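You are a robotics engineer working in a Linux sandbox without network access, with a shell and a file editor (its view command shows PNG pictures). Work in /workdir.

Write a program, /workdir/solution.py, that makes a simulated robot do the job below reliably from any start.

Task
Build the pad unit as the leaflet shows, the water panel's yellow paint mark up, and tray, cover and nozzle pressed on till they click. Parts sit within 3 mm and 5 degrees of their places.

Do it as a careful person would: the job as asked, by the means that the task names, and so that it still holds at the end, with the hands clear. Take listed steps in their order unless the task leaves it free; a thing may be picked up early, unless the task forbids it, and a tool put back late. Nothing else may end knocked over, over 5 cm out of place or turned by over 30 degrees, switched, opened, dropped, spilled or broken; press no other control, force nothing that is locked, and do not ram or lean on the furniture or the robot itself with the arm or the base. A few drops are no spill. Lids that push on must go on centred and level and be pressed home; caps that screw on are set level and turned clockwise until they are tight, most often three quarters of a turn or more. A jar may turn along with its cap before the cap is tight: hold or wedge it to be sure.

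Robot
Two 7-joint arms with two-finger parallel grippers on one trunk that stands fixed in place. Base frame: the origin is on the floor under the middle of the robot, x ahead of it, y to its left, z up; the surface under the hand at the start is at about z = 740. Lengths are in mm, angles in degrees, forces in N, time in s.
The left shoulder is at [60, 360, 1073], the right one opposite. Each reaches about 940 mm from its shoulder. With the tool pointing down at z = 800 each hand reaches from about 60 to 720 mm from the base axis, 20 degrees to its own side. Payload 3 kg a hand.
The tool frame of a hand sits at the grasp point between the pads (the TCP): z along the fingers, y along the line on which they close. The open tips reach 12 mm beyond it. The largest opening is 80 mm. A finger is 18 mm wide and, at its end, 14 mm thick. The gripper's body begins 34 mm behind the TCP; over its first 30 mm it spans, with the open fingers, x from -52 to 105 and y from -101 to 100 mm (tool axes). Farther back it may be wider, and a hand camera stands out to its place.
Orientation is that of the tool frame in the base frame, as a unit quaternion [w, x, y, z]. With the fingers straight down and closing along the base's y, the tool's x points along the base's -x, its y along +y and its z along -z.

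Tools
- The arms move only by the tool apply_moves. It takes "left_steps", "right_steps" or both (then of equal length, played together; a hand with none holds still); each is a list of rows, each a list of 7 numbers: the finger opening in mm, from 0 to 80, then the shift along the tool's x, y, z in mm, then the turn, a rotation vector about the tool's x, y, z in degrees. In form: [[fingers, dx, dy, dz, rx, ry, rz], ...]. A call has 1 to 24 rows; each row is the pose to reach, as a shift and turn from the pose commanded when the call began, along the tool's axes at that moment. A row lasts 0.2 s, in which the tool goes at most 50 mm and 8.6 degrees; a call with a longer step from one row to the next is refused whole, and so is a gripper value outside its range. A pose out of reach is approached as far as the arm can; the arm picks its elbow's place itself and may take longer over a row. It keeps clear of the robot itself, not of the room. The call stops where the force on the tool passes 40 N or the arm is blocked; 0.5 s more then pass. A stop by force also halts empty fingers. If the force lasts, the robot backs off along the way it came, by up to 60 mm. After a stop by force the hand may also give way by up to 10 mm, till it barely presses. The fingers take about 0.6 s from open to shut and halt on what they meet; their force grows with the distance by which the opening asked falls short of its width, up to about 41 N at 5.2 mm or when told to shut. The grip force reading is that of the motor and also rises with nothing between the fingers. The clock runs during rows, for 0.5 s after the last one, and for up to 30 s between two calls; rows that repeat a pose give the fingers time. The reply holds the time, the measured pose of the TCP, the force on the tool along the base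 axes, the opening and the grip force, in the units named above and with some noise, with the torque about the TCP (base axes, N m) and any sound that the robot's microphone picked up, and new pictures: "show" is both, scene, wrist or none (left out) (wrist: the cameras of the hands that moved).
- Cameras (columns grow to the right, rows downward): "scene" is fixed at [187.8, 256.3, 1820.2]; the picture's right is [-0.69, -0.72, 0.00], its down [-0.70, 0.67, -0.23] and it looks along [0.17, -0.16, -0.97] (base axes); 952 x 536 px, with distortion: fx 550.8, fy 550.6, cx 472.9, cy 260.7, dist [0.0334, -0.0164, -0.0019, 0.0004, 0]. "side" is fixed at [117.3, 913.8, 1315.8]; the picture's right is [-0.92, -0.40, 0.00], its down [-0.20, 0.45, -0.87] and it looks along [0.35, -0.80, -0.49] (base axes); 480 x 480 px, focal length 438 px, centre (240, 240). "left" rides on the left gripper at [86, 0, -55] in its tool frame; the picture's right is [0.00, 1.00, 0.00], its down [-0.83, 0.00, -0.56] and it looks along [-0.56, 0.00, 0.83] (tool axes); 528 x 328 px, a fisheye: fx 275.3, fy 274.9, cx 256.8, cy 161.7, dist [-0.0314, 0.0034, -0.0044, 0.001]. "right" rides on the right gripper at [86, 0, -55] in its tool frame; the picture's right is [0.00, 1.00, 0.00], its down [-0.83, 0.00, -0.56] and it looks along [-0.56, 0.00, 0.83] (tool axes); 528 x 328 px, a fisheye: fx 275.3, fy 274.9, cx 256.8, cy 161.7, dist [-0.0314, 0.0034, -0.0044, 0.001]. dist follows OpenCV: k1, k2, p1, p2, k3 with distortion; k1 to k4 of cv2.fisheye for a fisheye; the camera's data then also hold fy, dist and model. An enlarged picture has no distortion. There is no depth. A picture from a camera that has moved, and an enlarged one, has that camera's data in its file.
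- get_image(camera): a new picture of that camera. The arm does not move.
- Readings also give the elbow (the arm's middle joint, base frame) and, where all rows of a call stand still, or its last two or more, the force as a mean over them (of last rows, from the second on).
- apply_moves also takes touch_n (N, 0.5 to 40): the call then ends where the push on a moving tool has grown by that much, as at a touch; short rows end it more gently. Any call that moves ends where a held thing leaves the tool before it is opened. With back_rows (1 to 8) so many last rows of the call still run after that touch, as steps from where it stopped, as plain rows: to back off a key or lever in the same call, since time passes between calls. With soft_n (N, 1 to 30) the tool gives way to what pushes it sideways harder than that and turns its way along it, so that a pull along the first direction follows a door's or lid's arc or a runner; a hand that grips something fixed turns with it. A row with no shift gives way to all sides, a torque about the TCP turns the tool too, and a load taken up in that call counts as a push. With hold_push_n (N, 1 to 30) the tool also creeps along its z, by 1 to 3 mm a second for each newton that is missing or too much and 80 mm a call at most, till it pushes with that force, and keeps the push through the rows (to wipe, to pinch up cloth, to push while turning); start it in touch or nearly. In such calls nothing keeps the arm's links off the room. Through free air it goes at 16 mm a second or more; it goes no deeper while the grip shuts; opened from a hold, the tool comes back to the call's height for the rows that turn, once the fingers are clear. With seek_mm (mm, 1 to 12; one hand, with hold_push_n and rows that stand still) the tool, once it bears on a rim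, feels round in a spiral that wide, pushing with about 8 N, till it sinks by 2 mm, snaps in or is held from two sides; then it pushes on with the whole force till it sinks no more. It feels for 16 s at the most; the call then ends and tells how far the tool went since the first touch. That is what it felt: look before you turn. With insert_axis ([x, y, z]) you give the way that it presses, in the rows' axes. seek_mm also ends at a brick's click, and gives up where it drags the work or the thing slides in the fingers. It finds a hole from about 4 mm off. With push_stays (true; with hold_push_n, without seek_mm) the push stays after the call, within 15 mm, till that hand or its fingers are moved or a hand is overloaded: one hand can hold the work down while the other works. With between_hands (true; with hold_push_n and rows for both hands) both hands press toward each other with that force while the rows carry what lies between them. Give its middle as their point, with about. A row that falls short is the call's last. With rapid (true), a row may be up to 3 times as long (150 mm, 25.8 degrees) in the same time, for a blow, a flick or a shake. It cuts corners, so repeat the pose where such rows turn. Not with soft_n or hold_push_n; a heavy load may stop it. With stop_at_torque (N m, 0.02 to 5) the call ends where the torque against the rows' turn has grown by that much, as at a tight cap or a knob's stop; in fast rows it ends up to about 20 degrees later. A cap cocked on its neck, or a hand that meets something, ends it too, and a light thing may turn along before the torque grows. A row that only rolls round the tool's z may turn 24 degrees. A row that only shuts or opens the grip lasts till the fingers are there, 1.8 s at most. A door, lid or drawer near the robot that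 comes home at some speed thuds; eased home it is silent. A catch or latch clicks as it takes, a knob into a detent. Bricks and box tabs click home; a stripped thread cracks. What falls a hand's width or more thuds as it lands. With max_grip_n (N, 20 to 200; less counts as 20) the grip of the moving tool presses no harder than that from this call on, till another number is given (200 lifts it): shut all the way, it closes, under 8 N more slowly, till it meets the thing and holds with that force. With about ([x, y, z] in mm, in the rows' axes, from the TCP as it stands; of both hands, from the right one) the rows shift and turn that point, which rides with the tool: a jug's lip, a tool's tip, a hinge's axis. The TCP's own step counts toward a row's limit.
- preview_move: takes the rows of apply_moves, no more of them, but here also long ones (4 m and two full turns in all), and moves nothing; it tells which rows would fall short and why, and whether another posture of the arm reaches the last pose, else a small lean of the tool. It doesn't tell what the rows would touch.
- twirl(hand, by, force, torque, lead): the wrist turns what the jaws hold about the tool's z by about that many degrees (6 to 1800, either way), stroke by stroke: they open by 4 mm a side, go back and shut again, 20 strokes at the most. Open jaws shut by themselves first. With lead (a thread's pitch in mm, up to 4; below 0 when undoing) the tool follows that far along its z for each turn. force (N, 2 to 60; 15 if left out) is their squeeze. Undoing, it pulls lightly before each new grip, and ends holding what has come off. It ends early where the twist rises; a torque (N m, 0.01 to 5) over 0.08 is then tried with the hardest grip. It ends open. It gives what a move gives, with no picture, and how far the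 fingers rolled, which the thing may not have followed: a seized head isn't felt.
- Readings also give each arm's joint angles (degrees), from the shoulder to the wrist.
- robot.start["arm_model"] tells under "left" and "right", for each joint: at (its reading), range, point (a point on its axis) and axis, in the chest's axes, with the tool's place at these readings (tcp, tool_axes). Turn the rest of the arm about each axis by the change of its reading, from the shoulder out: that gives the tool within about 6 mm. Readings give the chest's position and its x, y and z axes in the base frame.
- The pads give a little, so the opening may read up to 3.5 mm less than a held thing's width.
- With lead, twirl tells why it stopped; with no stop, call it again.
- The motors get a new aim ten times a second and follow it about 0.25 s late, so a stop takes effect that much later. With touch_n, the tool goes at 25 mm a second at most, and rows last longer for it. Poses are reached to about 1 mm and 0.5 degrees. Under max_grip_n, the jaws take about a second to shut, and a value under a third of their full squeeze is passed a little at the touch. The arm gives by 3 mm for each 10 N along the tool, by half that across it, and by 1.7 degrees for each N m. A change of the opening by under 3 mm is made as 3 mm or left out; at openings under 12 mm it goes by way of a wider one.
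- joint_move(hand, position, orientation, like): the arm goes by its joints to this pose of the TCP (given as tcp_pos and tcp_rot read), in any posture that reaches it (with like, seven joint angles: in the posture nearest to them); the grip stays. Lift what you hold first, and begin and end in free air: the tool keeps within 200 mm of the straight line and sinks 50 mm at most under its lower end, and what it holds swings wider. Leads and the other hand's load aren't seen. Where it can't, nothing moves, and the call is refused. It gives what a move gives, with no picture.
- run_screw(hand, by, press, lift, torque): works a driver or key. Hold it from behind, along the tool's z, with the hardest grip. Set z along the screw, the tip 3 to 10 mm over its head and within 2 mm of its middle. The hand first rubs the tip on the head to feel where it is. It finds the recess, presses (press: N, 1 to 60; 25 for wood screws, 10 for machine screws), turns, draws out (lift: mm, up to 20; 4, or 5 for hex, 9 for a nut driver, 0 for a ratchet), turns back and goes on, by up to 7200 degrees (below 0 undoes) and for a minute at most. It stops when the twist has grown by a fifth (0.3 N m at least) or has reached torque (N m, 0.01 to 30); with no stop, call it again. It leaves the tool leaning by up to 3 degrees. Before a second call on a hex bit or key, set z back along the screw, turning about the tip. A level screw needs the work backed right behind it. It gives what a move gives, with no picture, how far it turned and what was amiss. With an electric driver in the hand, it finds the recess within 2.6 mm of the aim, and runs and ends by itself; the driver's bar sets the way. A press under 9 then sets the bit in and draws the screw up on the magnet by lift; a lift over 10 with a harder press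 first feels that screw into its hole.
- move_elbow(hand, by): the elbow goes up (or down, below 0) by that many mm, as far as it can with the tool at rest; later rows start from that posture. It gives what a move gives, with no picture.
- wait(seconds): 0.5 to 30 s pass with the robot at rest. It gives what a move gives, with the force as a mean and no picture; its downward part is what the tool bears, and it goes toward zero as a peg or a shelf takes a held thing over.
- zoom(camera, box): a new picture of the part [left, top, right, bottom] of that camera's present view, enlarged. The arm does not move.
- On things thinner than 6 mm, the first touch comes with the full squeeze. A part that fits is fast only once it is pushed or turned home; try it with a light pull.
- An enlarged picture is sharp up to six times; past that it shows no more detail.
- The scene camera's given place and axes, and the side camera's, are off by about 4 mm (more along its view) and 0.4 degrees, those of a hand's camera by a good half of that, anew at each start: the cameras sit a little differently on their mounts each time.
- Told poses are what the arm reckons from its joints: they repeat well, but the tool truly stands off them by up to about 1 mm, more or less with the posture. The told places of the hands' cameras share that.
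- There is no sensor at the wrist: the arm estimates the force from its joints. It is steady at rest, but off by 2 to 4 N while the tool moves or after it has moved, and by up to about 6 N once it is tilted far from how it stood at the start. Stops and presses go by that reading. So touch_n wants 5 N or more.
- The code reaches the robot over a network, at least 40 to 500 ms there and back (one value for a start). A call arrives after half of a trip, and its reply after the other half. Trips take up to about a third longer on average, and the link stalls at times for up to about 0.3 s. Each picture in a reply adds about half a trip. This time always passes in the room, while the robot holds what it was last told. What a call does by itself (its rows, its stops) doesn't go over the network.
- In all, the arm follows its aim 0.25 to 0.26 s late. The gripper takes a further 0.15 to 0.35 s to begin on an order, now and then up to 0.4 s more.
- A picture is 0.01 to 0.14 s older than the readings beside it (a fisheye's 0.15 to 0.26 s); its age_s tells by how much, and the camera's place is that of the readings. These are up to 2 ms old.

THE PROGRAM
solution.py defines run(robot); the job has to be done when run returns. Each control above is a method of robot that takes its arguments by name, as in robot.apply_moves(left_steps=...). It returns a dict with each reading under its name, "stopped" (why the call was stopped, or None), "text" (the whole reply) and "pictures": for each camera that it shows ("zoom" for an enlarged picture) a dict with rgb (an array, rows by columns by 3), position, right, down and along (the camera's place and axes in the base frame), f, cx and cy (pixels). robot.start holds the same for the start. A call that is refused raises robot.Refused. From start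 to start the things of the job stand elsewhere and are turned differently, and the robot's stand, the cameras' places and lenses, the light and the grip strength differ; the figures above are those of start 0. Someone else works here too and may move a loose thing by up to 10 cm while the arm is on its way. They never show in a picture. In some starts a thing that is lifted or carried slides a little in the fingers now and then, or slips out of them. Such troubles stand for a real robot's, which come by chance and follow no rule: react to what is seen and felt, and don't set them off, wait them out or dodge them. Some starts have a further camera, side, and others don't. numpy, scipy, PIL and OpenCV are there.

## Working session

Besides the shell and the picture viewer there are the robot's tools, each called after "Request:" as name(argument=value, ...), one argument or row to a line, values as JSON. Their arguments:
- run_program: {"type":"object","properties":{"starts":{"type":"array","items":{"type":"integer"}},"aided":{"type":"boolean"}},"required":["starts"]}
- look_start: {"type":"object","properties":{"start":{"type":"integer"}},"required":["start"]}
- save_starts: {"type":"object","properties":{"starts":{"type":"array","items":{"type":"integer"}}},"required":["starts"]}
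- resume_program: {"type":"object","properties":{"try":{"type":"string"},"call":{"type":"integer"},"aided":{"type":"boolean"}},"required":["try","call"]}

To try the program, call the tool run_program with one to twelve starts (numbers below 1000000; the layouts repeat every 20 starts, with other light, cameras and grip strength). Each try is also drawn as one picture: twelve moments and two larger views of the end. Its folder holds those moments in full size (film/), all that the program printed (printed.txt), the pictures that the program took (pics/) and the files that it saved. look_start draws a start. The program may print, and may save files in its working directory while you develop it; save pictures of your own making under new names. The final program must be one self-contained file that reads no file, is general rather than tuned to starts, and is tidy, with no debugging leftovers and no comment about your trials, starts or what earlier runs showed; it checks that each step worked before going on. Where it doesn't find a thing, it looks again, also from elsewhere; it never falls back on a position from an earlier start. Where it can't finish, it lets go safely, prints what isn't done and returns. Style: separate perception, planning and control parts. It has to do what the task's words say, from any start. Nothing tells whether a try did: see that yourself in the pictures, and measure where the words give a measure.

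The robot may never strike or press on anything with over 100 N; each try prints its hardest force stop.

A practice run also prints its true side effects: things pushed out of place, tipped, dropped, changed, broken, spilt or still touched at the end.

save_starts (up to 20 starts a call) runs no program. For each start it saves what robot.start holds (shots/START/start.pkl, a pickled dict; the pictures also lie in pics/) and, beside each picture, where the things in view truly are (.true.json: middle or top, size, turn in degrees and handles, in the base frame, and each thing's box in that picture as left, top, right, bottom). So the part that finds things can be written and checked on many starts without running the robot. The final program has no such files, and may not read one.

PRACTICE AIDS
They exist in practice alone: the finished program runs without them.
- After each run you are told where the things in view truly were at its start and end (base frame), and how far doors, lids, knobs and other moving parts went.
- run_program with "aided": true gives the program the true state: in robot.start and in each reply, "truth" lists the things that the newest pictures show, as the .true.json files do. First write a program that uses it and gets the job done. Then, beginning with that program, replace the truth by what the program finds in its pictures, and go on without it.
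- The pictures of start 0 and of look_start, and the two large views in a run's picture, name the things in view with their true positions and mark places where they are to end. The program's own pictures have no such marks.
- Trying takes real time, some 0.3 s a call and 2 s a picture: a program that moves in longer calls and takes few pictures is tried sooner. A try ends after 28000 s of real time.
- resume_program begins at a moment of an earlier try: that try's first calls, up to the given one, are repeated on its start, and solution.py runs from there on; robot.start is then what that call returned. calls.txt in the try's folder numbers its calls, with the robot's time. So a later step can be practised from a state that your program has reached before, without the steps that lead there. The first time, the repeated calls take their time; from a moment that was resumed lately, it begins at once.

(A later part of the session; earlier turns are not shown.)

View /workdir/v/m.png

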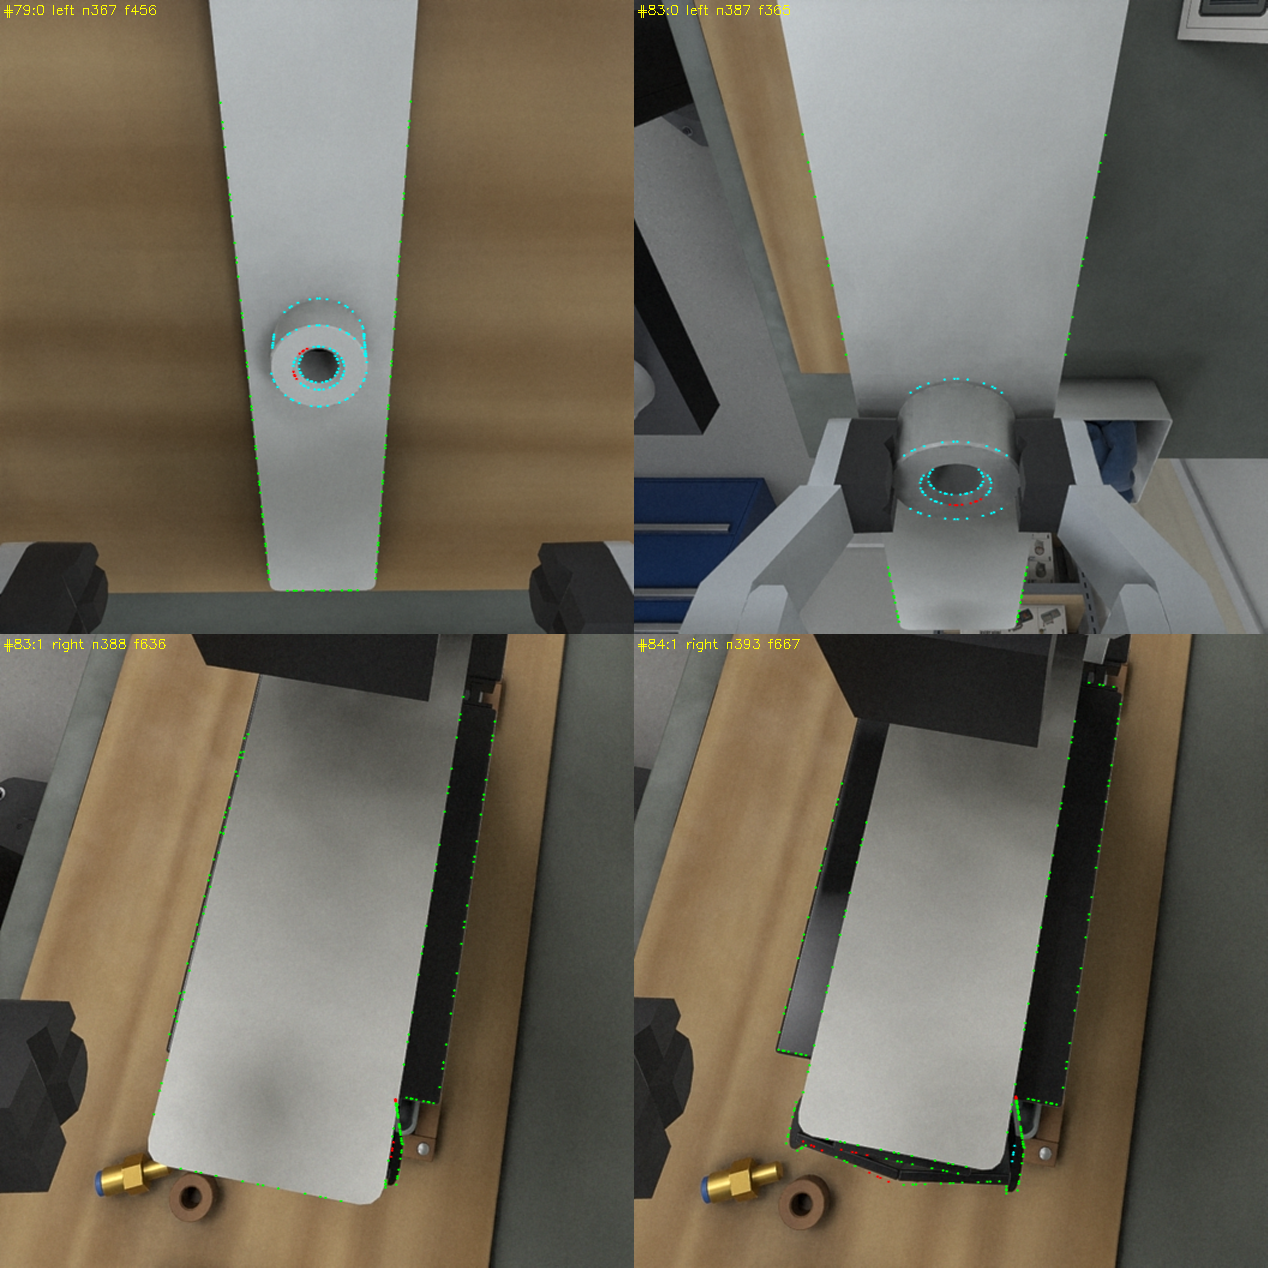

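Request:
run_program(
  starts=[50,51,52,53,54,55,56,57,58,59],
  aided=true,
)

```text
start 50: the program ran to its end; ended at 665 s after 430 calls; force stops 0; side effects: none; picture: runs/028_start50/film.png
truly, at the start (base frame, mm): drain strainer middle [514.0, -214.0, 764.0], turned 37.0 degrees; short pad frame middle [579.0, 307.0, 780.0], turned -90.0 degrees; small water panel middle [580.0, -330.0, 878.0], turned -32.0 degrees; black water tray middle [480.0, -15.0, 777.0], turned -90.0 degrees; splash cover middle [605.0, 307.0, 765.0], turned 0.0 degrees; feed nozzle middle [600.0, -259.0, 762.0], turned -70.0 degrees; drain base middle [640.0, -15.0, 804.0], turned -90.0 degrees; pad kit board middle [580.0, 30.0, 761.0], turned -90.0 degrees; pad leaflet middle [944.0, 179.0, 873.0], turned -74.0 degrees
truly, at the end (base frame, mm): drain strainer middle [640.0, -14.0, 770.0], turned 87.0 degrees; short pad frame middle [641.0, -16.0, 933.0], turned -90.0 degrees; small water panel middle [640.0, -14.0, 938.0], turned -90.0 degrees; black water tray middle [641.0, -16.0, 1065.0], turned -90.0 degrees; splash cover middle [641.0, -16.0, 1096.0], turned -90.0 degrees; feed nozzle middle [641.0, -16.0, 1117.0], turned 90.0 degrees
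The pad unit is built.

start 51: the program ran to its end; ended at 214 s after 172 calls; force stops 0; side effects: none; picture: runs/028_start51/film.png
truly, at the start (base frame, mm): drain strainer middle [349.0, -269.0, 764.0], turned 159.0 degrees; short pad frame middle [429.0, 307.0, 780.0], turned -90.0 degrees; small water panel middle [430.0, -330.0, 878.0], turned -41.0 degrees; black water tray middle [330.0, -15.0, 777.0], turned -90.0 degrees; splash cover middle [455.0, 307.0, 765.0], turned 0.0 degrees; feed nozzle middle [374.0, -217.0, 762.0], turned 16.0 degrees; blue work t-shirt middle [658.0, -508.0, 788.0], its own corners (two of the hem, then the upper outer ends) [[649.0, -415.0, 749.0], [677.0, -518.0, 746.0], [528.0, -427.0, 756.0], [717.0, -439.0, 745.0]], the middle of its top edge [626.0, -617.0, 749.0], 12% lying open; pad leaflet middle [781.0, 225.0, 873.0], turned -93.0 degrees; drain base middle [490.0, -15.0, 804.0], turned -90.0 degrees; white laundry tote middle [635.0, -516.0, 777.0], turned -180.0 degrees; pad kit board middle [430.0, 30.0, 761.0], turned -90.0 degrees
truly, at the end (base frame, mm): drain strainer middle [490.0, -15.0, 770.0], turned -139.0 degrees; short pad frame middle [490.0, -14.0, 933.0], turned -90.0 degrees; small water panel middle [430.0, -330.0, 878.0], turned -28.0 degrees; black water tray middle [330.0, -15.0, 777.0], turned -90.0 degrees; splash cover middle [455.0, 307.0, 765.0], turned 0.0 degrees; feed nozzle middle [374.0, -217.0, 762.0], turned 16.0 degrees; drain base middle [490.0, -15.0, 804.0], turned -90.0 degrees; pad kit board middle [430.0, 30.0, 761.0], turned -90.0 degrees
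Trouble: no free way for the right hand.
Trouble: no free way for the right hand.
Trouble: no free way for the right hand.
Trouble: no free way for the right hand.
Trouble: no free way for the right hand.
Trouble: no free way for the right hand.
Trouble: no free way for the right hand.
Trouble: no free way for the right hand.
Not mounted: panel, tray, cover, nozzle
Trouble: no free way for the right hand.
Trouble: no free way for the right hand.
Trouble: no free way for the right hand.
Trouble: no free way for the right hand.
Trouble: no free way for the right hand.
Trouble: no free way for the right hand.
Trouble: no free way for the right hand.
Trouble: no free way for the right hand.

start 52: the program ran to its end; ended at 633 s after 455 calls; force stops 0; side effects: none; picture: runs/028_start52/film.png
truly, at the start (base frame, mm): drain strainer middle [308.0, -264.0, 764.0], turned 61.0 degrees; short pad frame middle [429.0, 257.0, 780.0], turned -90.0 degrees; small water panel middle [430.0, -380.0, 878.0], turned -33.0 degrees; black water tray middle [330.0, -65.0, 777.0], turned -90.0 degrees; splash cover middle [455.0, 257.0, 765.0], turned 0.0 degrees; feed nozzle middle [462.0, -297.0, 762.0], turned 7.0 degrees; drain base middle [490.0, -65.0, 804.0], turned -90.0 degrees; pad kit board middle [430.0, -20.0, 761.0], turned -90.0 degrees; blue work t-shirt middle [658.0, -558.0, 788.0], its own corners (two of the hem, then the upper outer ends) [[649.0, -465.0, 749.0], [677.0, -569.0, 746.0], [528.0, -478.0, 756.0], [717.0, -489.0, 745.0]], the middle of its top edge [625.0, -667.0, 749.0], 12% lying open; white laundry tote middle [635.0, -566.0, 777.0], turned -180.0 degrees
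truly, at the end (base frame, mm): drain strainer middle [490.0, -65.0, 770.0], turned 103.0 degrees; short pad frame middle [492.0, -65.0, 933.0], turned -90.0 degrees; small water panel middle [491.0, -65.0, 938.0], turned -90.0 degrees; black water tray middle [492.0, -65.0, 1065.0], turned -90.0 degrees; splash cover middle [492.0, -65.0, 1096.0], turned -90.0 degrees; feed nozzle middle [492.0, -65.0, 1117.0], turned 90.0 degrees
Trouble: the nozzle has not gone down to its seat.
Trouble: the nozzle has not gone down to its seat.
The pad unit is built.

start 53: the program ran to its end; ended at 172 s after 142 calls; force stops 0; side effects: none; picture: runs/028_start53/film.png
truly, at the start (base frame, mm): drain strainer middle [321.0, -253.0, 764.0], turned 105.0 degrees; short pad frame middle [429.0, 307.0, 780.0], turned -90.0 degrees; small water panel middle [430.0, -330.0, 878.0], turned -36.0 degrees; black water tray middle [326.0, -59.0, 777.0], turned -71.0 degrees; splash cover middle [455.0, 307.0, 765.0], turned 0.0 degrees; feed nozzle middle [460.0, -272.0, 762.0], turned 175.0 degrees; pad leaflet middle [788.0, 200.0, 873.0], turned -79.0 degrees; drain base middle [490.0, -15.0, 804.0], turned -90.0 degrees; blue work t-shirt middle [658.0, -508.0, 788.0], its own corners (two of the hem, then the upper outer ends) [[649.0, -415.0, 749.0], [677.0, -519.0, 746.0], [528.0, -428.0, 756.0], [717.0, -439.0, 745.0]], the middle of its top edge [625.0, -617.0, 749.0], 12% lying open; pad kit board middle [430.0, 30.0, 761.0], turned -90.0 degrees; white laundry tote middle [635.0, -516.0, 777.0], turned -180.0 degrees
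truly, at the end (base frame, mm): drain strainer middle [491.0, -15.0, 770.0], turned 147.0 degrees; short pad frame middle [490.0, -15.0, 933.0], turned -90.0 degrees; small water panel middle [430.0, -330.0, 878.0], turned -27.0 degrees; black water tray middle [326.0, -59.0, 777.0], turned -71.0 degrees; splash cover middle [455.0, 307.0, 765.0], turned 0.0 degrees; feed nozzle middle [460.0, -272.0, 762.0], turned 175.0 degrees; drain base middle [490.0, -15.0, 804.0], turned -90.0 degrees; pad kit board middle [430.0, 30.0, 761.0], turned -90.0 degrees
Trouble: no free way for the right hand.
Trouble: no free way for the right hand.
Trouble: no free way for the right hand.
Trouble: no free way for the right hand.
Trouble: no free way for the right hand.
Trouble: no free way for the right hand.
Trouble: no free way for the right hand.
Trouble: no free way for the right hand.
Not mounted: panel, tray, cover, nozzle
Trouble: no free way for the right hand.
Trouble: no free way for the right hand.
Trouble: no free way for the right hand.
Trouble: no free way for the right hand.
Trouble: no free way for the right hand.
Trouble: no free way for the right hand.
Trouble: no free way for the right hand.
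Trouble: no free way for the right hand.

start 54: the program ran to its end; ended at 670 s after 419 calls; force stops 0; side effects: none; picture: runs/028_start54/film.png
truly, at the start (base frame, mm): drain strainer middle [501.0, -175.0, 764.0], turned 177.0 degrees; short pad frame middle [529.0, 307.0, 780.0], turned -90.0 degrees; small water panel middle [530.0, -330.0, 878.0], turned -33.0 degrees; black water tray middle [414.0, -68.0, 777.0], turned -85.0 degrees; splash cover middle [555.0, 307.0, 765.0], turned 0.0 degrees; feed nozzle middle [574.0, -202.0, 762.0], turned -98.0 degrees; pad leaflet middle [909.0, 163.0, 873.0], turned -95.0 degrees; drain base middle [590.0, -15.0, 804.0], turned -90.0 degrees; red plug middle [624.0, 488.0, 747.0], turned -90.0 degrees; pad kit board middle [530.0, 30.0, 761.0], turned -90.0 degrees; red plug middle [624.0, 512.0, 747.0], turned -90.0 degrees; yellow plug middle [624.0, 535.0, 747.0], turned -90.0 degrees; red lead middle [781.0, 501.0, 743.0]; yellow plug middle [624.0, 559.0, 747.0], turned -90.0 degrees
truly, at the end (base frame, mm): drain strainer middle [590.0, -15.0, 770.0], turned 177.0 degrees; short pad frame middle [590.0, -13.0, 933.0], turned -90.0 degrees; small water panel middle [589.0, -14.0, 938.0], turned -90.0 degrees; black water tray middle [590.0, -13.0, 1065.0], turned -90.0 degrees; splash cover middle [590.0, -13.0, 1096.0], turned -90.0 degrees; feed nozzle middle [590.0, -13.0, 1117.0], turned 90.0 degrees
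The pad unit is built.

start 55: the program ran to its end; ended at 510 s after 423 calls; force stops 0; side effects: none; picture: runs/028_start55/film.png
truly, at the start (base frame, mm): drain strainer middle [408.0, -252.0, 764.0], turned -25.0 degrees; short pad frame middle [529.0, 257.0, 780.0], turned -90.0 degrees; small water panel middle [530.0, -380.0, 878.0], turned -32.0 degrees; black water tray middle [430.0, -65.0, 777.0], turned -90.0 degrees; splash cover middle [555.0, 257.0, 765.0], turned 0.0 degrees; feed nozzle middle [580.0, -328.0, 762.0], turned -147.0 degrees; drain base middle [590.0, -65.0, 804.0], turned -90.0 degrees; pad kit board middle [530.0, -20.0, 761.0], turned -90.0 degrees
truly, at the end (base frame, mm): drain strainer middle [590.0, -65.0, 770.0], turned 20.0 degrees; short pad frame middle [590.0, -64.0, 933.0], turned -90.0 degrees; small water panel middle [589.0, -65.0, 938.0], turned -90.0 degrees; black water tray middle [590.0, -64.0, 1065.0], turned -90.0 degrees; splash cover middle [590.0, -64.0, 1096.0], turned -90.0 degrees; feed nozzle middle [591.0, -64.0, 1117.0], turned 85.0 degrees
The pad unit is built.

start 56: the program ran to its end; ended at 979 s after 639 calls; force stops 0; side effects: none; picture: runs/028_start56/film.png
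truly, at the start (base frame, mm): drain strainer middle [364.0, -120.0, 764.0], turned 161.0 degrees; short pad frame middle [429.0, 407.0, 780.0], turned -90.0 degrees; small water panel middle [430.0, -230.0, 878.0], turned -32.0 degrees; black water tray middle [330.0, 85.0, 777.0], turned -90.0 degrees; splash cover middle [455.0, 407.0, 765.0], turned 0.0 degrees; feed nozzle middle [457.0, -180.0, 762.0], turned 69.0 degrees; pad leaflet middle [766.0, 297.0, 873.0], turned -99.0 degrees; blue work t-shirt middle [658.0, -408.0, 788.0], its own corners (two of the hem, then the upper outer ends) [[649.0, -315.0, 749.0], [677.0, -418.0, 746.0], [528.0, -327.0, 756.0], [717.0, -339.0, 745.0]], the middle of its top edge [626.0, -517.0, 749.0], 12% lying open; white laundry tote middle [635.0, -416.0, 777.0], turned -180.0 degrees; drain base middle [490.0, 85.0, 804.0], turned -90.0 degrees; pad kit board middle [430.0, 130.0, 761.0], turned -90.0 degrees; red plug middle [524.0, 588.0, 747.0], turned -90.0 degrees
truly, at the end (base frame, mm): drain strainer middle [490.0, 86.0, 770.0], turned -157.0 degrees; short pad frame middle [490.0, 85.0, 933.0], turned -90.0 degrees; small water panel middle [489.0, 87.0, 938.0], turned 90.0 degrees; black water tray middle [490.0, 85.0, 1065.0], turned -90.0 degrees; splash cover middle [490.0, 85.0, 1096.0], turned -90.0 degrees; feed nozzle middle [490.0, 85.0, 1117.0], turned 30.0 degrees
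Trouble: the nozzle slipped out of the fingers.
Trouble: the fingers closed to 0 mm on the nozzle.
Trouble: the fingers closed to 0 mm on the nozzle.
Trouble: the fingers met something on the way to a part.
Trouble: the nozzle slipped out of the fingers.
The pad unit is built.

start 57: the program ran to its end; ended at 521 s after 394 calls; force stops 0; side effects: none; picture: runs/028_start57/film.png
truly, at the start (base frame, mm): drain strainer middle [496.0, -321.0, 764.0], turned -108.0 degrees; short pad frame middle [579.0, 207.0, 780.0], turned -90.0 degrees; small water panel middle [580.0, -430.0, 878.0], turned -32.0 degrees; black water tray middle [475.0, -92.0, 777.0], turned -122.0 degrees; splash cover middle [605.0, 207.0, 765.0], turned 0.0 degrees; feed nozzle middle [617.0, -379.0, 762.0], turned -120.0 degrees; pad kit board middle [580.0, -70.0, 761.0], turned -90.0 degrees; drain base middle [640.0, -115.0, 804.0], turned -90.0 degrees
truly, at the end (base frame, mm): drain strainer middle [640.0, -115.0, 770.0], turned -51.0 degrees; short pad frame middle [640.0, -117.0, 933.0], turned -90.0 degrees; small water panel middle [639.0, -115.0, 938.0], turned -90.0 degrees; black water tray middle [640.0, -117.0, 1065.0], turned -90.0 degrees; splash cover middle [640.0, -117.0, 1096.0], turned -90.0 degrees; feed nozzle middle [700.0, -374.0, 762.0], turned -144.0 degrees
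Trouble: there is no room to grasp the nozzle.
Trouble: there is no room to grasp the nozzle.
Trouble: there is no room to grasp the nozzle.
Trouble: there is no room to grasp the nozzle.
Trouble: there is no room to grasp the nozzle.
Trouble: there is no room to grasp the nozzle.
Trouble: there is no room to grasp the nozzle.
Trouble: there is no room to grasp the nozzle.
Not mounted: nozzle

start 58: the program ran to its end; ended at 579 s after 475 calls; force stops 0; side effects: none; picture: runs/028_start58/film.png
truly, at the start (base frame, mm): drain strainer middle [484.0, -157.0, 764.0], turned -58.0 degrees; short pad frame middle [529.0, 357.0, 780.0], turned -90.0 degrees; small water panel middle [530.0, -280.0, 878.0], turned -31.0 degrees; black water tray middle [430.0, 35.0, 777.0], turned -90.0 degrees; splash cover middle [555.0, 357.0, 765.0], turned 0.0 degrees; feed nozzle middle [494.0, 8.0, 762.0], turned -71.0 degrees; drain base middle [590.0, 35.0, 804.0], turned -90.0 degrees; pad kit board middle [530.0, 80.0, 761.0], turned -90.0 degrees
truly, at the end (base frame, mm): drain strainer middle [590.0, 36.0, 770.0], turned 1.0 degrees; short pad frame middle [590.0, 36.0, 933.0], turned -90.0 degrees; small water panel middle [590.0, 37.0, 938.0], turned -90.0 degrees; black water tray middle [590.0, 36.0, 1065.0], turned -90.0 degrees; splash cover middle [590.0, 36.0, 1096.0], turned -90.0 degrees; feed nozzle middle [590.0, 36.0, 1117.0], turned 87.0 degrees
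Trouble: the nozzle is no longer where it was.
Trouble: the nozzle slipped out of the fingers.
The pad unit is built.

start 59: the program ran to its end; ended at 175 s after 150 calls; force stops 0; side effects: none; picture: runs/028_start59/film.png
truly, at the start (base frame, mm): drain strainer middle [359.0, -186.0, 764.0], turned 89.0 degrees; short pad frame middle [429.0, 307.0, 780.0], turned -90.0 degrees; small water panel middle [430.0, -330.0, 878.0], turned -59.0 degrees; black water tray middle [306.0, 0.0, 777.0], turned -68.0 degrees; splash cover middle [455.0, 307.0, 765.0], turned 0.0 degrees; feed nozzle middle [311.0, -198.0, 762.0], turned 95.0 degrees; pad leaflet middle [808.0, 156.0, 873.0], turned -97.0 degrees; drain base middle [490.0, -15.0, 804.0], turned -90.0 degrees; pad kit board middle [430.0, 30.0, 761.0], turned -90.0 degrees
truly, at the end (base frame, mm): drain strainer middle [490.0, -15.0, 770.0], turned 73.0 degrees; short pad frame middle [490.0, -14.0, 933.0], turned -90.0 degrees; small water panel middle [430.0, -330.0, 878.0], turned -32.0 degrees; black water tray middle [306.0, 0.0, 777.0], turned -68.0 degrees; splash cover middle [455.0, 307.0, 765.0], turned 0.0 degrees; feed nozzle middle [311.0, -198.0, 762.0], turned 95.0 degrees; drain base middle [490.0, -14.0, 804.0], turned -90.0 degrees; pad kit board middle [430.0, 30.0, 761.0], turned -90.0 degrees
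Trouble: no free way for the right hand.
Trouble: no free way for the right hand.
Trouble: no free way for the right hand.
Trouble: no free way for the right hand.
Trouble: no free way for the right hand.
Trouble: no free way for the right hand.
Trouble: no free way for the right hand.
Trouble: no free way for the right hand.
Not mounted: panel, tray, cover, nozzle
Trouble: no free way for the right hand.
Trouble: no free way for the right hand.
Trouble: no free way for the right hand.
Trouble: no free way for the right hand.
Trouble: no free way for the right hand.
Trouble: no free way for the right hand.
Trouble: no free way for the right hand.
Trouble: no free way for the right hand.
```

```bash
cd /workdir && cat src/25_robot.py src/50_planning.py; cat dev/lab.py
```

```text
# ==================================================================================================
# The model of the robot
# ==================================================================================================

DOWN = axes(-Z, Y)
CAMERA_MOUNT = shift(86, 0, -55) @ axes((-0.5628, 0, 0.8266), np.array([-0.8266, 0, -0.5628]))
FINGER_TIP = 12.0
GRIPPER_BODY = (box(22, 102, (-150, -34)) + box(33, 40, (-108, -70)) + cylinder(46, (-150, -108))
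                + box((-53, -30), 17, (-80, -43))
                + box((75, 110), 13, (-81, -46)) + box((30, 80), 6, (-112, -66)))
ROBOT_STAND = (box((-250, 200), 520, (0, 745)) + box((-250, -80), 80, (0, 2000))
               + box((-90, 150), (260, 460), (740, 1130)).mirrored(Y))


def gripper_solids(opening):
    finger = box(9, (0, 14), (-8, FINGER_TIP)) + box(10, (3, 20), (-21, -8)) + box(11, (6, 26), (-34, -21))
    return GRIPPER_BODY + finger.at(shift(y=opening / 2)).mirrored(Y)


def closing_solids(opening):
    """The gripper, with the room that its fingers sweep as they close."""
    return gripper_solids(opening) + box(9, opening / 2, (-8, FINGER_TIP))


class Arm:
    """The kinematics of one arm. Each method works on many postures at once."""

    EASY = np.array([0, 0, 0, 115, 0, 70, 0.0])
    RADII = np.array([70, 70, 70, 85, 60, 60, 50, 40, 42, 54, 54, 50, 48, 48, 48.0])

    def __init__(self, start, name):
        model = start["arm_model"][name]
        chest = pose(start["chest position"], np.array(start["chest axes"]).T)
        self.at = np.array(model["at"])
        self.low, self.high = np.array(model["range"]).T
        self.points = apply(chest, model["point"])
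        self.axes = unit(model["axis"]) @ chest[:3, :3].T
        self.tool = chest @ pose(model["tcp"]) @ axes(model["tool_axes"][2], np.array(model["tool_axes"][1]))
        self.sense = np.sign(self.axes[0, 2])       # the arms are mirror images of each other
        self.cross = np.cross(np.eye(3)[None], self.axes[:, None])
        self.middle = np.r_[self.EASY[:6], (self.low[6] + self.high[6]) / 2]

    def forward(self, q):
        """The tool's pose, and a point on each joint's axis with that axis."""
        angle = np.radians(q - self.at)[..., None, None]
        turns = np.eye(3) + np.sin(angle) * self.cross + (1 - np.cos(angle)) * (self.cross @ self.cross)
        links = np.tile(np.eye(4), (len(q), 7, 1, 1))
        links[..., :3, :3] = turns
        links[..., :3, 3] = self.points - (turns @ self.points[..., None])[..., 0]
        for joint in range(1, 7):
            links[:, joint] = links[:, joint - 1] @ links[:, joint]
        points = (links[..., :3, :3] @ self.points[..., None])[..., 0] + links[..., :3, 3]
        return links[:, 6] @ self.tool, points, (links[..., :3, :3] @ self.axes[..., None])[..., 0]

    def margin(self, q):
        """How far the joints are from their limits; a stretched elbow counts as one."""
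        return np.minimum(np.minimum(q - self.low, self.high - q).min(1), q[:, 3] - 35)

    def strain(self, q):
        """How contorted the postures are."""
        return (((q - self.middle) / [150, 90, 70, 120, 110, 70, 170]) ** 2).sum(1)

    def solve(self, targets, seeds, rounds=12, easy=False):
        """Postures that reach the targets, and their margins (-90 where there is none).

        They are the nearest to the seeds, as the robot finds them on a straight move, or, if
        `easy`, those with the elbow on top."""
        q = np.array(np.broadcast_to(seeds, (len(targets), 7)), float)
        for left in range(rounds, -1, -1):
            tool, points, ways = self.forward(q)
            turns = targets[:, :3, :3] @ tool[:, :3, :3].swapaxes(1, 2)
            error = np.c_[(targets - tool)[:, :3, 3] / 300, Rotation.from_matrix(turns).as_rotvec()]
            if not left:
                break
            J = np.concatenate([np.cross(ways, tool[:, None, :3, 3] - points) / 300, ways], 2).swapaxes(1, 2)
            inverse = np.linalg.solve(J @ J.swapaxes(1, 2) + 5e-4 * np.eye(6), J).swapaxes(1, 2)
            pull = np.zeros_like(q)
            if easy and left > 6:
                pull[:, 2] = -0.7 * np.radians(q[:, 2])
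            step = np.degrees(pull + (inverse @ (error[..., None] - J @ pull[..., None]))[..., 0])
            q += step * np.minimum(1, 20 / np.abs(step).max(1, keepdims=True).clip(1e-9))
            if easy:
                q[:, 6] = (q[:, 6] - self.middle[6] + 180) % 360 - 180 + self.middle[6]
            q[:, :6] = q[:, :6].clip(self.low[:6], self.high[:6])
        return q, np.where(np.linalg.norm(error, axis=1) < 0.003, self.margin(q), -90.0)

    def swivelled(self, q, angle):
        """The postures with the elbow swung round the line from the shoulder to the wrist."""
        points, signs = self.forward(q)[1], [self.sense, 1, self.sense]
        swing = Rotation.from_rotvec(unit(points[:, 4] - points[:, 1]) * angle, degrees=True)
        shoulder = Rotation.from_euler("ZYZ", q[:, :3] * signs, degrees=True)
        one = (swing * shoulder).as_euler("ZYZ", degrees=True) * signs
        other = (one * [1, -1, 1] + [360, 180, 360]) % 360 - 180
        return np.c_[np.where(np.abs(one[:, 2:]) < 90, one, other), q[:, 3:]]

    def balls(self, q):
        """The middles of the balls, of sizes RADII, that cover the arm's links."""
        tool, points, ways = self.forward(q)
        shoulder, elbow, wrist = points[:, 1], points[:, 3], points[:, 4]
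        along = ways[:, 4] * np.sign((ways[:, 4] * (wrist - elbow)).sum(1, keepdims=True))
        upper = [shoulder + (points[:, 2] - shoulder) * share for share in (0, 0.35, 0.7)]
        lower = [wrist - along * back + self.sense * ways[:, 5] * aside
                 for back, aside in ((330, 0), (260, 0), (200, 40), (140, 70), (70, 80), (0, 70), (0, 15), (0, -15))]
        head = [tool[:, :3, 3] - tool[:, :3, 2] * back for back in (155, 200, 245)]
        return np.stack(upper + [elbow] + lower + head, 1)


# ==================================================================================================
# Planning
# ==================================================================================================

LEAST_GAP = 2.0
ROOMY = 30.0          # a gap that counts as plenty
TRAVEL_GAP = 22.0     # the gap kept on the way
BACK_OFF = 80.0       # how far from a grasp the hand stops to look
HOVER = 35.0          # how far above the unit a part is lined up
SHORTLIST = 40        # how many candidates are worked out in full


@dataclass
class Plan:
    hand: object
    grasp: Grasp
    cost: float
    pick: np.ndarray             # the posture before the grasp
    target: np.ndarray = None    # where the part is to go
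    place: np.ndarray = None     # the posture above that place


def cheapest(plans):
    return min((plan for plan in plans if np.isfinite(plan.cost)), key=lambda plan: plan.cost, default=None)


def threading(part, grasp):
    """Poses about the unit's mouth by which a part that is held at one end goes in: first the free end,
    drawn back from its wall, then, with that end against its wall, the held one. Each sways as it does."""
    end = np.sign(grasp.tool[1, 3])
    foot = shift(0, end * part.foot[1], part.foot[2])
    stations = np.array([(5, 5, 0), (3, 5, -4), (-10, 5, -4), (-11, 3, part.play[1]), (-14, -10, part.play[1]),
                         (-15, -15, 0)])     # the heights of the free and the held end, and how far out the free one is
    steps = []
    for first, last, count, sway in zip(stations, stations[1:], (4, 24, 5, 24, 4), (0, 3, 0, 1.8, 0)):
        for n in range(1, count + 1):
            free, held, outward = first + (last - first) * n / count
            tilt = turn(X, end * np.degrees((held - free) / (2 * part.foot[1])))
            steps.append(shift(sway * np.sin(np.pi * n / 4), -end * outward, held) @ foot @ tilt @ inv(foot))
    return steps


def righting(part, T):
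    """Ways to set the fingertips beside the rim of a part that lies on its side, and the shifts by which
    they then tip it over its lower edge."""
    side = np.sign(T[2, 0])
    rim, edge = np.multiply(part.rim, (side, 1, 1)), np.multiply(part.foot, (-side, 0, 1))
    grasps = [Grasp(pose(rim) @ axes(-side * X, Y) @ turn(Y, tilt) @ shift(9 * side, 0, -FINGER_TIP) @ turn(Z, flip), 0, 44)
              for tilt in (-15, 0, 15) for flip in (0, 180)]
    lever = T[:3, :3] @ (rim - edge)
    return grasps, [pose(apply(turn(np.cross(T[:3, 2], Z), angle), lever) - lever) for angle in range(2, 60, 2)]


class Planner:
    """Finds grasps, viewpoints and routes that keep the arms clear of everything."""

    def __init__(self, world, hands):
        self.world, self.hands = world, hands
        self.tried = []          # tool poses of grasps, so that one that fails is not chosen again and again

    def obstacles(self, hand, without=(), other_arm=True):
        solids = ROBOT_STAND
        if BASE in self.world:
            solids += self.world.solids((*without, hand.load)) + KEEP_OUT.at(self.world.board)
        else:
            solids += box((250, 1200), 1200, (0, BOARD_TOP + 258))
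        return solids + self.other(hand).solids() if other_arm else solids

    def other(self, hand):
        return next(other for other in self.hands if other is not hand)

    @staticmethod
    def link_clearance(arm, q, obstacles):
        """The least gap of the links from the elbow on, at each posture."""
        balls = arm.balls(q)[:, 3:].reshape(-1, 3)
        return (obstacles.distances(balls).min(0).reshape(len(q), -1) - arm.RADII[3:]).min(1)

    def clearance(self, arm, q, moving, obstacles):
        return np.minimum(obstacles.clearance(moving, arm.forward(q)[0], ROOMY), self.link_clearance(arm, q, obstacles))

    @staticmethod
    def postures(arm, tools):
        """The easiest posture for each tool pose, and its margin."""
        seeds = [arm.middle + [0, 0, 0, 0, roll, 0, 0] for roll in (-60, 60)]
        q, margin = arm.solve(np.repeat(tools, 2, 0), np.tile(seeds, (len(tools), 1)), 30, easy=True)
        best = 2 * np.arange(len(tools)) + (arm.strain(q) + 25 / margin.clip(0.1, 35)).reshape(-1, 2).argmin(1)
        return q[best], margin[best]

    def strokes(self, arm, starts, ends, openings, obstacles):
        """The cost of each straight move of the tool, and the posture to begin it in."""
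        starts, ends = np.array(starts), np.array(ends)
        stations = np.array([starts + (ends - starts) * share for share in (0, 0.5, 0.8, 1)])
        room, cost, first = np.full(len(ends), ROOMY), np.full(len(ends), np.inf), np.zeros((len(ends), 7))
        for T, opening in itertools.product(stations[::-1], np.unique(openings)):
            same = (openings == opening) & (room > LEAST_GAP)
            room[same] = np.minimum(room[same], obstacles.clearance(closing_solids(opening), T[same], ROOMY))

        def weigh(which, start):
            q, margin, gap = start, np.inf, room[which]
            for T in stations:
                q, reached = arm.solve(T[which], q, 5)
                margin, gap = np.minimum(margin, reached), np.minimum(gap, self.link_clearance(arm, q, obstacles))
            total = 20 / gap.clip(0.1) + 25 / margin.clip(0.1, 35) + arm.strain(q) / 2
            better = (gap > LEAST_GAP) & (margin > 5) & (total < cost[which])
            cost[which[better]], first[which[better]] = total[better], start[better]
            return (margin > -90) & ((gap < room[which] - 3) | (margin < 20))

        free = np.flatnonzero(room > LEAST_GAP)
        if len(free):
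            q = self.postures(arm, starts[free])[0]
            cramped = weigh(free, q)
            for angle in (-30, -15, 15, 30) if cramped.any() else ():
                weigh(free[cramped], arm.solve(starts[free[cramped]], arm.swivelled(q[cramped], angle))[0])
        return cost, first

    def grasp_costs(self, hand, grasps, places, obstacles, lift=None):
        """The cost and the first posture for each grasp (rows) at each of the part's places (columns).

        The hand comes along its fingers to take the part, or from `lift` mm above to leave it."""
        stances = [grasp.stance(lift is None) for grasp in grasps]
        ends = (np.array(places) @ np.array([tool for tool, _ in stances])[:, None]).reshape(-1, 4, 4)
        starts = ends @ shift(z=-BACK_OFF) if lift is None else shift(z=lift) @ ends
        openings = np.repeat([opening for _, opening in stances], len(places))
        cost, q = self.strokes(hand.arm, starts, ends, openings, obstacles)
        for tool in self.tried:
            cost += 1.5 * (np.abs((ends - tool)[:, :3] @ np.diag([25, 25, 25, 1])).max((1, 2)) < 7)
        return cost.reshape(len(grasps), -1), q.reshape(len(grasps), -1, 7)

    def equal_turns(self, part):
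        """The turns that make no difference to the part as it stands."""
        upright = angle_between(self.world[part][:3, 2], Z) < 10
        return [turn(Z, angle) for angle in (part.turns if upright else (0,))]

    def transfer(self, part, grasps, targets, lift):
        """The best way to take the part from where it lies to one of the targets."""
        plans, here, turns = [], self.world[part], self.equal_turns(part)
        for hand in self.hands:
            obstacles = self.obstacles(hand, [part], other_arm=False)
            pick, before = self.grasp_costs(hand, grasps, [here @ same for same in turns], obstacles)
            pick += [[grasp.cost + max(0, -hand.side * grasp.tool[1, 3]) / 80] for grasp in grasps]
            best = np.transpose(np.unravel_index(pick.argsort(None)[:SHORTLIST], pick.shape))
            best = [(i, j) for i, j in best if np.isfinite(pick[i, j])]
            if best:
                turned = [replace(grasps[i], tool=turns[j] @ grasps[i].tool) for i, j in best]
                place, above = self.grasp_costs(hand, turned, targets, obstacles, lift)
                for (i, j), grasp, costs, postures in zip(best, turned, place, above):
                    costs = pick[i, j] + costs + np.abs(postures - before[i, j]).max(1) / 150
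                    k = costs.argmin()
                    plans.append(Plan(hand, grasp, costs[k], before[i, j], targets[k], postures[k]))
                    plans[-1].parts = (grasp.cost, pick[i, j] - grasp.cost, costs[k] - pick[i, j])  #D
        return cheapest(plans)

    def reach(self, part, grasps, hands, other_arm, onward=None):
        """The best way to put a hand to a part where it is, and then, if so asked, to shift it onward."""
        plans, place = [], self.world[part]
        tools, openings = place @ np.array([grasp.tool for grasp in grasps]), [grasp.opening for grasp in grasps]
        for hand in hands:
            cost, q = self.grasp_costs(hand, grasps, [place], self.obstacles(hand, [part], other_arm))
            if onward is not None:
                cost[:, 0] += self.strokes(hand.arm, tools, onward @ tools, openings, self.obstacles(hand, [part], False))[0]
            plans += [Plan(hand, grasp, cost[i, 0] + grasp.cost, q[i, 0]) for i, grasp in enumerate(grasps)]
        return cheapest(plans)

    def free_places(self, part, targets, lift):
        """Places on the board with room about them, from which the part is easily mounted."""
        here = self.world[part]
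        heading = np.degrees(np.arctan2(-here[0, 1], here[1, 1]))
        places = np.array([shift(*apply(self.world.board, (x, y, 0))) @ turn(Z, heading + angle) @ part.rests[0]
                           for x in range(-120, 121, 40) for y in range(-360, 361, 40) for angle in range(0, 360, 45)])
        rim = box((170, 400), 600, (0, 99)).mirrored(X) + box(400, (420, 600), (0, 99)).mirrored(Y)
        on_board = rim.at(self.world.board).clearance(part.solids, places, 20) > 10
        room = self.world.solids([part]).clearance(part.solids, places, 90) * on_board
        way = np.linalg.norm(places[:, :3, 3] - here[:3, 3], axis=1)
        places = [places[i] for i in np.argsort(way / 10 - room)[:2 * SHORTLIST] if room[i] > 15]
        if len(self.equal_turns(part)) > 8:
            return places
        cost = np.full(len(places), np.inf)
        for hand in self.hands if places else ():
            obstacles = self.obstacles(hand, [part], other_arm=False)
            mounting = self.grasp_costs(hand, part.grasps, targets, obstacles, lift)[0].min(1, keepdims=True)
            mounting += [[grasp.cost] for grasp in part.grasps]
            cost = np.minimum(cost, (self.grasp_costs(hand, part.grasps, places, obstacles)[0] + mounting).min(0))
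        return [place for place, own in zip(places, cost) if own < cost.min() + 2]

    def viewpoints(self, hand, target, distances, elevations, judge, keep_clear=Solids()):
        """Postures from which the hand's camera looks at the target, the best first.

        `judge` gives the cost of a view by the camera's pose."""
        ways = [direction(heading, elevation) for heading in range(0, 360, 20) for elevation in elevations]
        mounts = [turn(Z, roll) @ turn(X, -8) @ inv(CAMERA_MOUNT) for roll in (0, 90, 180, 270)]
        tools = np.array([pose(target + way * distance) @ axes(-way, Z) @ mount
                          for way in ways for distance in distances for mount in mounts])
        obstacles, moving = self.obstacles(hand) + keep_clear, hand.tool_solids()
        cost, q = np.full(len(tools), np.inf), np.zeros((len(tools), 7))
        free = np.flatnonzero(obstacles.clearance(moving, tools, ROOMY) > TRAVEL_GAP + 5)
        if len(free):
            q[free], margin = self.postures(hand.arm, tools[free])
            good = (margin > 8) & (self.link_clearance(hand.arm, q[free], obstacles) > TRAVEL_GAP + 5)
            cost[free] = np.where(good, 25 / margin.clip(1, 35) + hand.arm.strain(q[free]), np.inf)
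        easier = 4 * np.arange(len(cost) // 4) + cost.reshape(-1, 4).argmin(1)
        easier = easier[np.isfinite(cost[easier])]
        cost = cost[easier] + [judge(tool @ CAMERA_MOUNT) for tool in tools[easier]]
        log('views', hand.name, len(easier), [(np.round((tools[easier[i]] @ CAMERA_MOUNT)[:3, 3] - target).astype(int).tolist(), round(float(judge(tools[easier[i]] @ CAMERA_MOUNT)), 1), round(float(cost[i]), 1)) for i in cost.argsort()[:3]])  #D
        return q[easier[cost.argsort()]]

    def way_out(self, hand):
        """Where a short straight move takes the hand to be clear of things; None if it is clear."""
        obstacles, moving, here = self.obstacles(hand), hand.tool_solids(), hand.pose
        if obstacles.clearance(moving, [here], ROOMY)[0] > TRAVEL_GAP:
            return None
        back = -here[:3, 2]
        ways = unit([back, Z, back + Z, back - X, Z - X, back + hand.side * Y])
        tools = np.array([shift(*way * length) @ here for way in ways for length in np.linspace(5, BACK_OFF, 8)])
        gaps = obstacles.clearance(moving, tools, ROOMY).reshape(len(ways), -1)
        reachable = hand.arm.solve(tools[7::8], hand.joints)[1] > 0
        merit = gaps.mean(1) + 10 * gaps.min(1).clip(max=LEAST_GAP) + 100 * reachable
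        merit[0] += 8
        return tools[8 * merit.argmax() + 7]

    def route(self, hand, goal):
        """Postures from the present one to the goal, with free straight lines between them."""
        arm, obstacles, moving = hand.arm, self.obstacles(hand), hand.tool_solids()
        nodes = np.array([hand.joints, goal])
        ends = arm.forward(nodes)[0][:, :3, 3]
        at_ends = self.clearance(arm, nodes, moving, obstacles)

        def free(a, b):
            q = np.linspace(a, b, int(np.abs(a - b).max() / 2) + 3)
            away = np.linalg.norm(arm.forward(q)[0][:, None, :3, 3] - ends, axis=2)
            needed = np.minimum(TRAVEL_GAP, (at_ends - 1 - 0.2 * np.abs(at_ends) + 0.1 * away).min(1))
            return (self.clearance(arm, q, moving, obstacles) >= needed).all()

        if free(*nodes):
            return nodes
        offsets = [shift(x, y * hand.side, z) for x in (0, -90, -180) for y in (0, 140) for z in (0, 60, 140, 240, 340)]
        seeds = np.linspace(*nodes, 5)
        detours = np.array([offset @ T for T in arm.forward(seeds)[0] for offset in offsets])
        q, margin = arm.solve(detours, np.repeat(seeds, len(offsets), 0), 20)
        nodes = np.r_[nodes, q[(margin > 5) & (self.clearance(arm, q, moving, obstacles) > TRAVEL_GAP)]]
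        tips = arm.forward(nodes)[0][:, :3, 3]
        length = np.linalg.norm(tips[:, None] - tips, axis=2) + 2 * np.abs(nodes[:, None] - nodes).max(2) + 40
        queue, done = [(0.0, 0.0, [0])], set()
        for _ in range(2000):
            while queue and queue[0][2][-1] in done:
                heapq.heappop(queue)
            if not queue:
                break
            _, cost, path = heapq.heappop(queue)
            last = path[-1]
            if len(path) > 1 and not free(nodes[path[-2]], nodes[last]):
                continue
            if last == 1:
                return nodes[path]
            done.add(last)
            for n in set(range(len(nodes))) - done:
                so_far = cost + length[last, n]
                heapq.heappush(queue, (so_far + 1.5 * length[n, 1] * (n != 1), so_far, path + [n]))
        log('route', at_ends, len(nodes), len(done), np.round(nodes[:2]))  #D
        raise Refusal(f"no free way for the {hand.name} hand")


# lab: a Job in the state of a logged fit, for trying the planner offline
import sys,glob,pickle,os,time
os.chdir('/workdir'); DEV={'t':0}
def log(*a): pass
def dev_call(*a): pass
for f in sorted(glob.glob('src/*.py')): exec(compile(open(f).read(),f,'exec'))
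np.set_printoptions(suppress=True,precision=1,linewidth=200)
PARTS={p.name:p for p in (BASE,*ORDER)}
class Stub:
    class Refused(Exception): pass
def job_at(run,i,which='post'):
    D=pickle.load(open(f'runs/{run}/dev.pkl','rb')); F=D['fits'][i]; n=max(p[0] for p in F['pics'])
    r=Stub(); r.start=dict(D['start'],pictures=pickle.load(open('shots/0/start.pkl','rb'))['pictures'])
    job=Job(r); W=job.world; d=F[which]; K=lambda k:PARTS.get(k,k)
    for c in D['calls']:
        if c[0]<=n: job.link.readings.update(c[3])
    W.local={K(k):v for k,v in d['local'].items()}; W.carrier={K(k):K(v) for k,v in d['carrier'].items()}; W.slot={K(k):v for k,v in d['slot'].items()}
    W.covariance=d['covariance'].astype(float); W.mounted=[K(k) for k in d['mounted']]
    for h in job.hands:
        h.command=h.told
        for p in ORDER:
            if W.carrier.get(p)==h.tool: h.load=p
    job.D=D
    return job
def show(plan): return plan and (plan.hand.name,'%.1f'%plan.cost,np.round(twist(plan.grasp.tool)),plan.grasp.opening,plan.grasp.aside,np.round(plan.pick),None if plan.target is None else np.round(plan.target[:3,3]))
```

```bash
cd /workdir && for s in 51 53 59; do echo == $s; grep -B6 -A3 -m1 TROUBLE runs/028_start$s/log.txt | cut -c1-260; done
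```

```text
== 51
159   199 #44 follow 0.75:43*,0.74:31,0.75:21 lllrsss frame 0.75 d0.4/0.1 T-B[0.1 0.  0.7] y-90.0 t0; base 0.77 d0.2/0.1 T-B[ 0.  -0.9 -0.2] y-90.0 t0
159   199   > frame off [-0.1  0.3 -0.7  0.1  0.   0.2] doubt [0.12 0.12 0.32] ('slid', array([-2.7, -0. , -0.8,  1.3, -0.3, -0.3]))
171   207 #45 follow 0.76:87*,0.77:77,0.77:68 lllrrrsss frame 0.76 d0.2/0.0 T-B[0.3 0.  0.6] y-90.0 t0; base 0.68 d0.3/0.0 T-B[ 0.2 -0.7 -0.2] y-90.0 t0
171   207   > FINAL False frame off [ 0.   0.4 -0.7  0.1  0.   0.1] doubt [0.09 0.09 0.22]
171   207 route [-2.21 30.  ] 89 1 [[  50.    9.   11.  166. -118.   89.   -5.]
 [ -28.  -32.   -0.  131.   -0.   81.  -28.]]
171   207 TROUBLE no free way for the right hand
171   207 route [-2.21 30.  ] 89 1 [[  50.    9.   11.  166. -118.   89.   -5.]
 [ -28.  -32.   -0.  131.   -0.   81.  -28.]]
171   207 TROUBLE no free way for the right hand
== 53
129   156 #39 follow 0.76:49*,0.76:39,0.77:33 lllrsss frame 0.76 d0.4/0.2 T-B[0.3 0.1 0.9] y-90.0 t0; base 0.72 d0.1/0.0 T-B[ 0.1 -0.2  0. ] y-90.0 t0
129   156   > frame off [-0.4 -0.2 -0.7  0.1  0.2  0.3] doubt [0.16 0.11 0.31] ('slid', array([-1.6, -0.1, -0.5,  1.6, -0.4, -0.4]))
141   164 #40 follow 0.78:106*,0.78:94,0.78:84 lllrrrsss frame 0.78 d0.3/0.1 T-B[0.2 0.2 0.6] y-90.0 t0; base 0.72 d0.4/0.0 T-B[ 0.1  0.1 -0. ] y-90.0 t0
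141   164   > FINAL False frame off [-0.3 -0.1 -0.5  0.1  0.2  0.3] doubt [0.11 0.08 0.22]
141   164 route [-1.43 30.  ] 89 1 [[  49.    9.   12.  166. -119.   90.   -5.]
 [ -28.  -32.   -0.  131.   -0.   81.  -28.]]
141   164 TROUBLE no free way for the right hand
141   164 route [-1.43 30.  ] 89 1 [[  49.    9.   12.  166. -119.   90.   -5.]
 [ -28.  -32.   -0.  131.   -0.   81.  -28.]]
141   164 TROUBLE no free way for the right hand
== 59
137   159 #41 follow 0.74:39*,0.74:24,0.75:26 lllrsss frame 0.74 d0.5/0.1 T-B[-0.3 -0.3  0.5] y-90.0 t0; base 0.72 d0.3/0.1 T-B[ 0.1 -0.3 -0.1] y-90.0 t0
137   159   > frame off [ 0.4  0.2 -0.5  0.1 -0.   0.2] doubt [0.12 0.12 0.27] ('slid', array([-0.9,  0.1, -1. ,  1.4, -0. , -0.2]))
149   168 #42 follow 0.75:91*,0.75:76,0.76:70 lllrrrsss frame 0.75 d0.2/0.0 T-B[-0.3 -0.2  0.4] y-90.0 t0; base 0.70 d0.3/0.0 T-B[ 0.1 -0.1 -0.2] y-90.0 t0
149   168   > FINAL False frame off [ 0.5  0.3 -0.4  0.1 -0.   0.2] doubt [0.1  0.09 0.2 ]
149   168 route [-0.79 30.  ] 90 1 [[  49.    9.   11.  166. -118.   89.   -5.]
 [ -28.  -32.   -0.  131.   -0.   81.  -28.]]
149   168 TROUBLE no free way for the right hand
149   168 route [-0.79 30.  ] 90 1 [[  49.    9.   11.  166. -118.   89.   -5.]
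 [ -28.  -32.   -0.  131.   -0.   81.  -28.]]
149   168 TROUBLE no free way for the right hand
```

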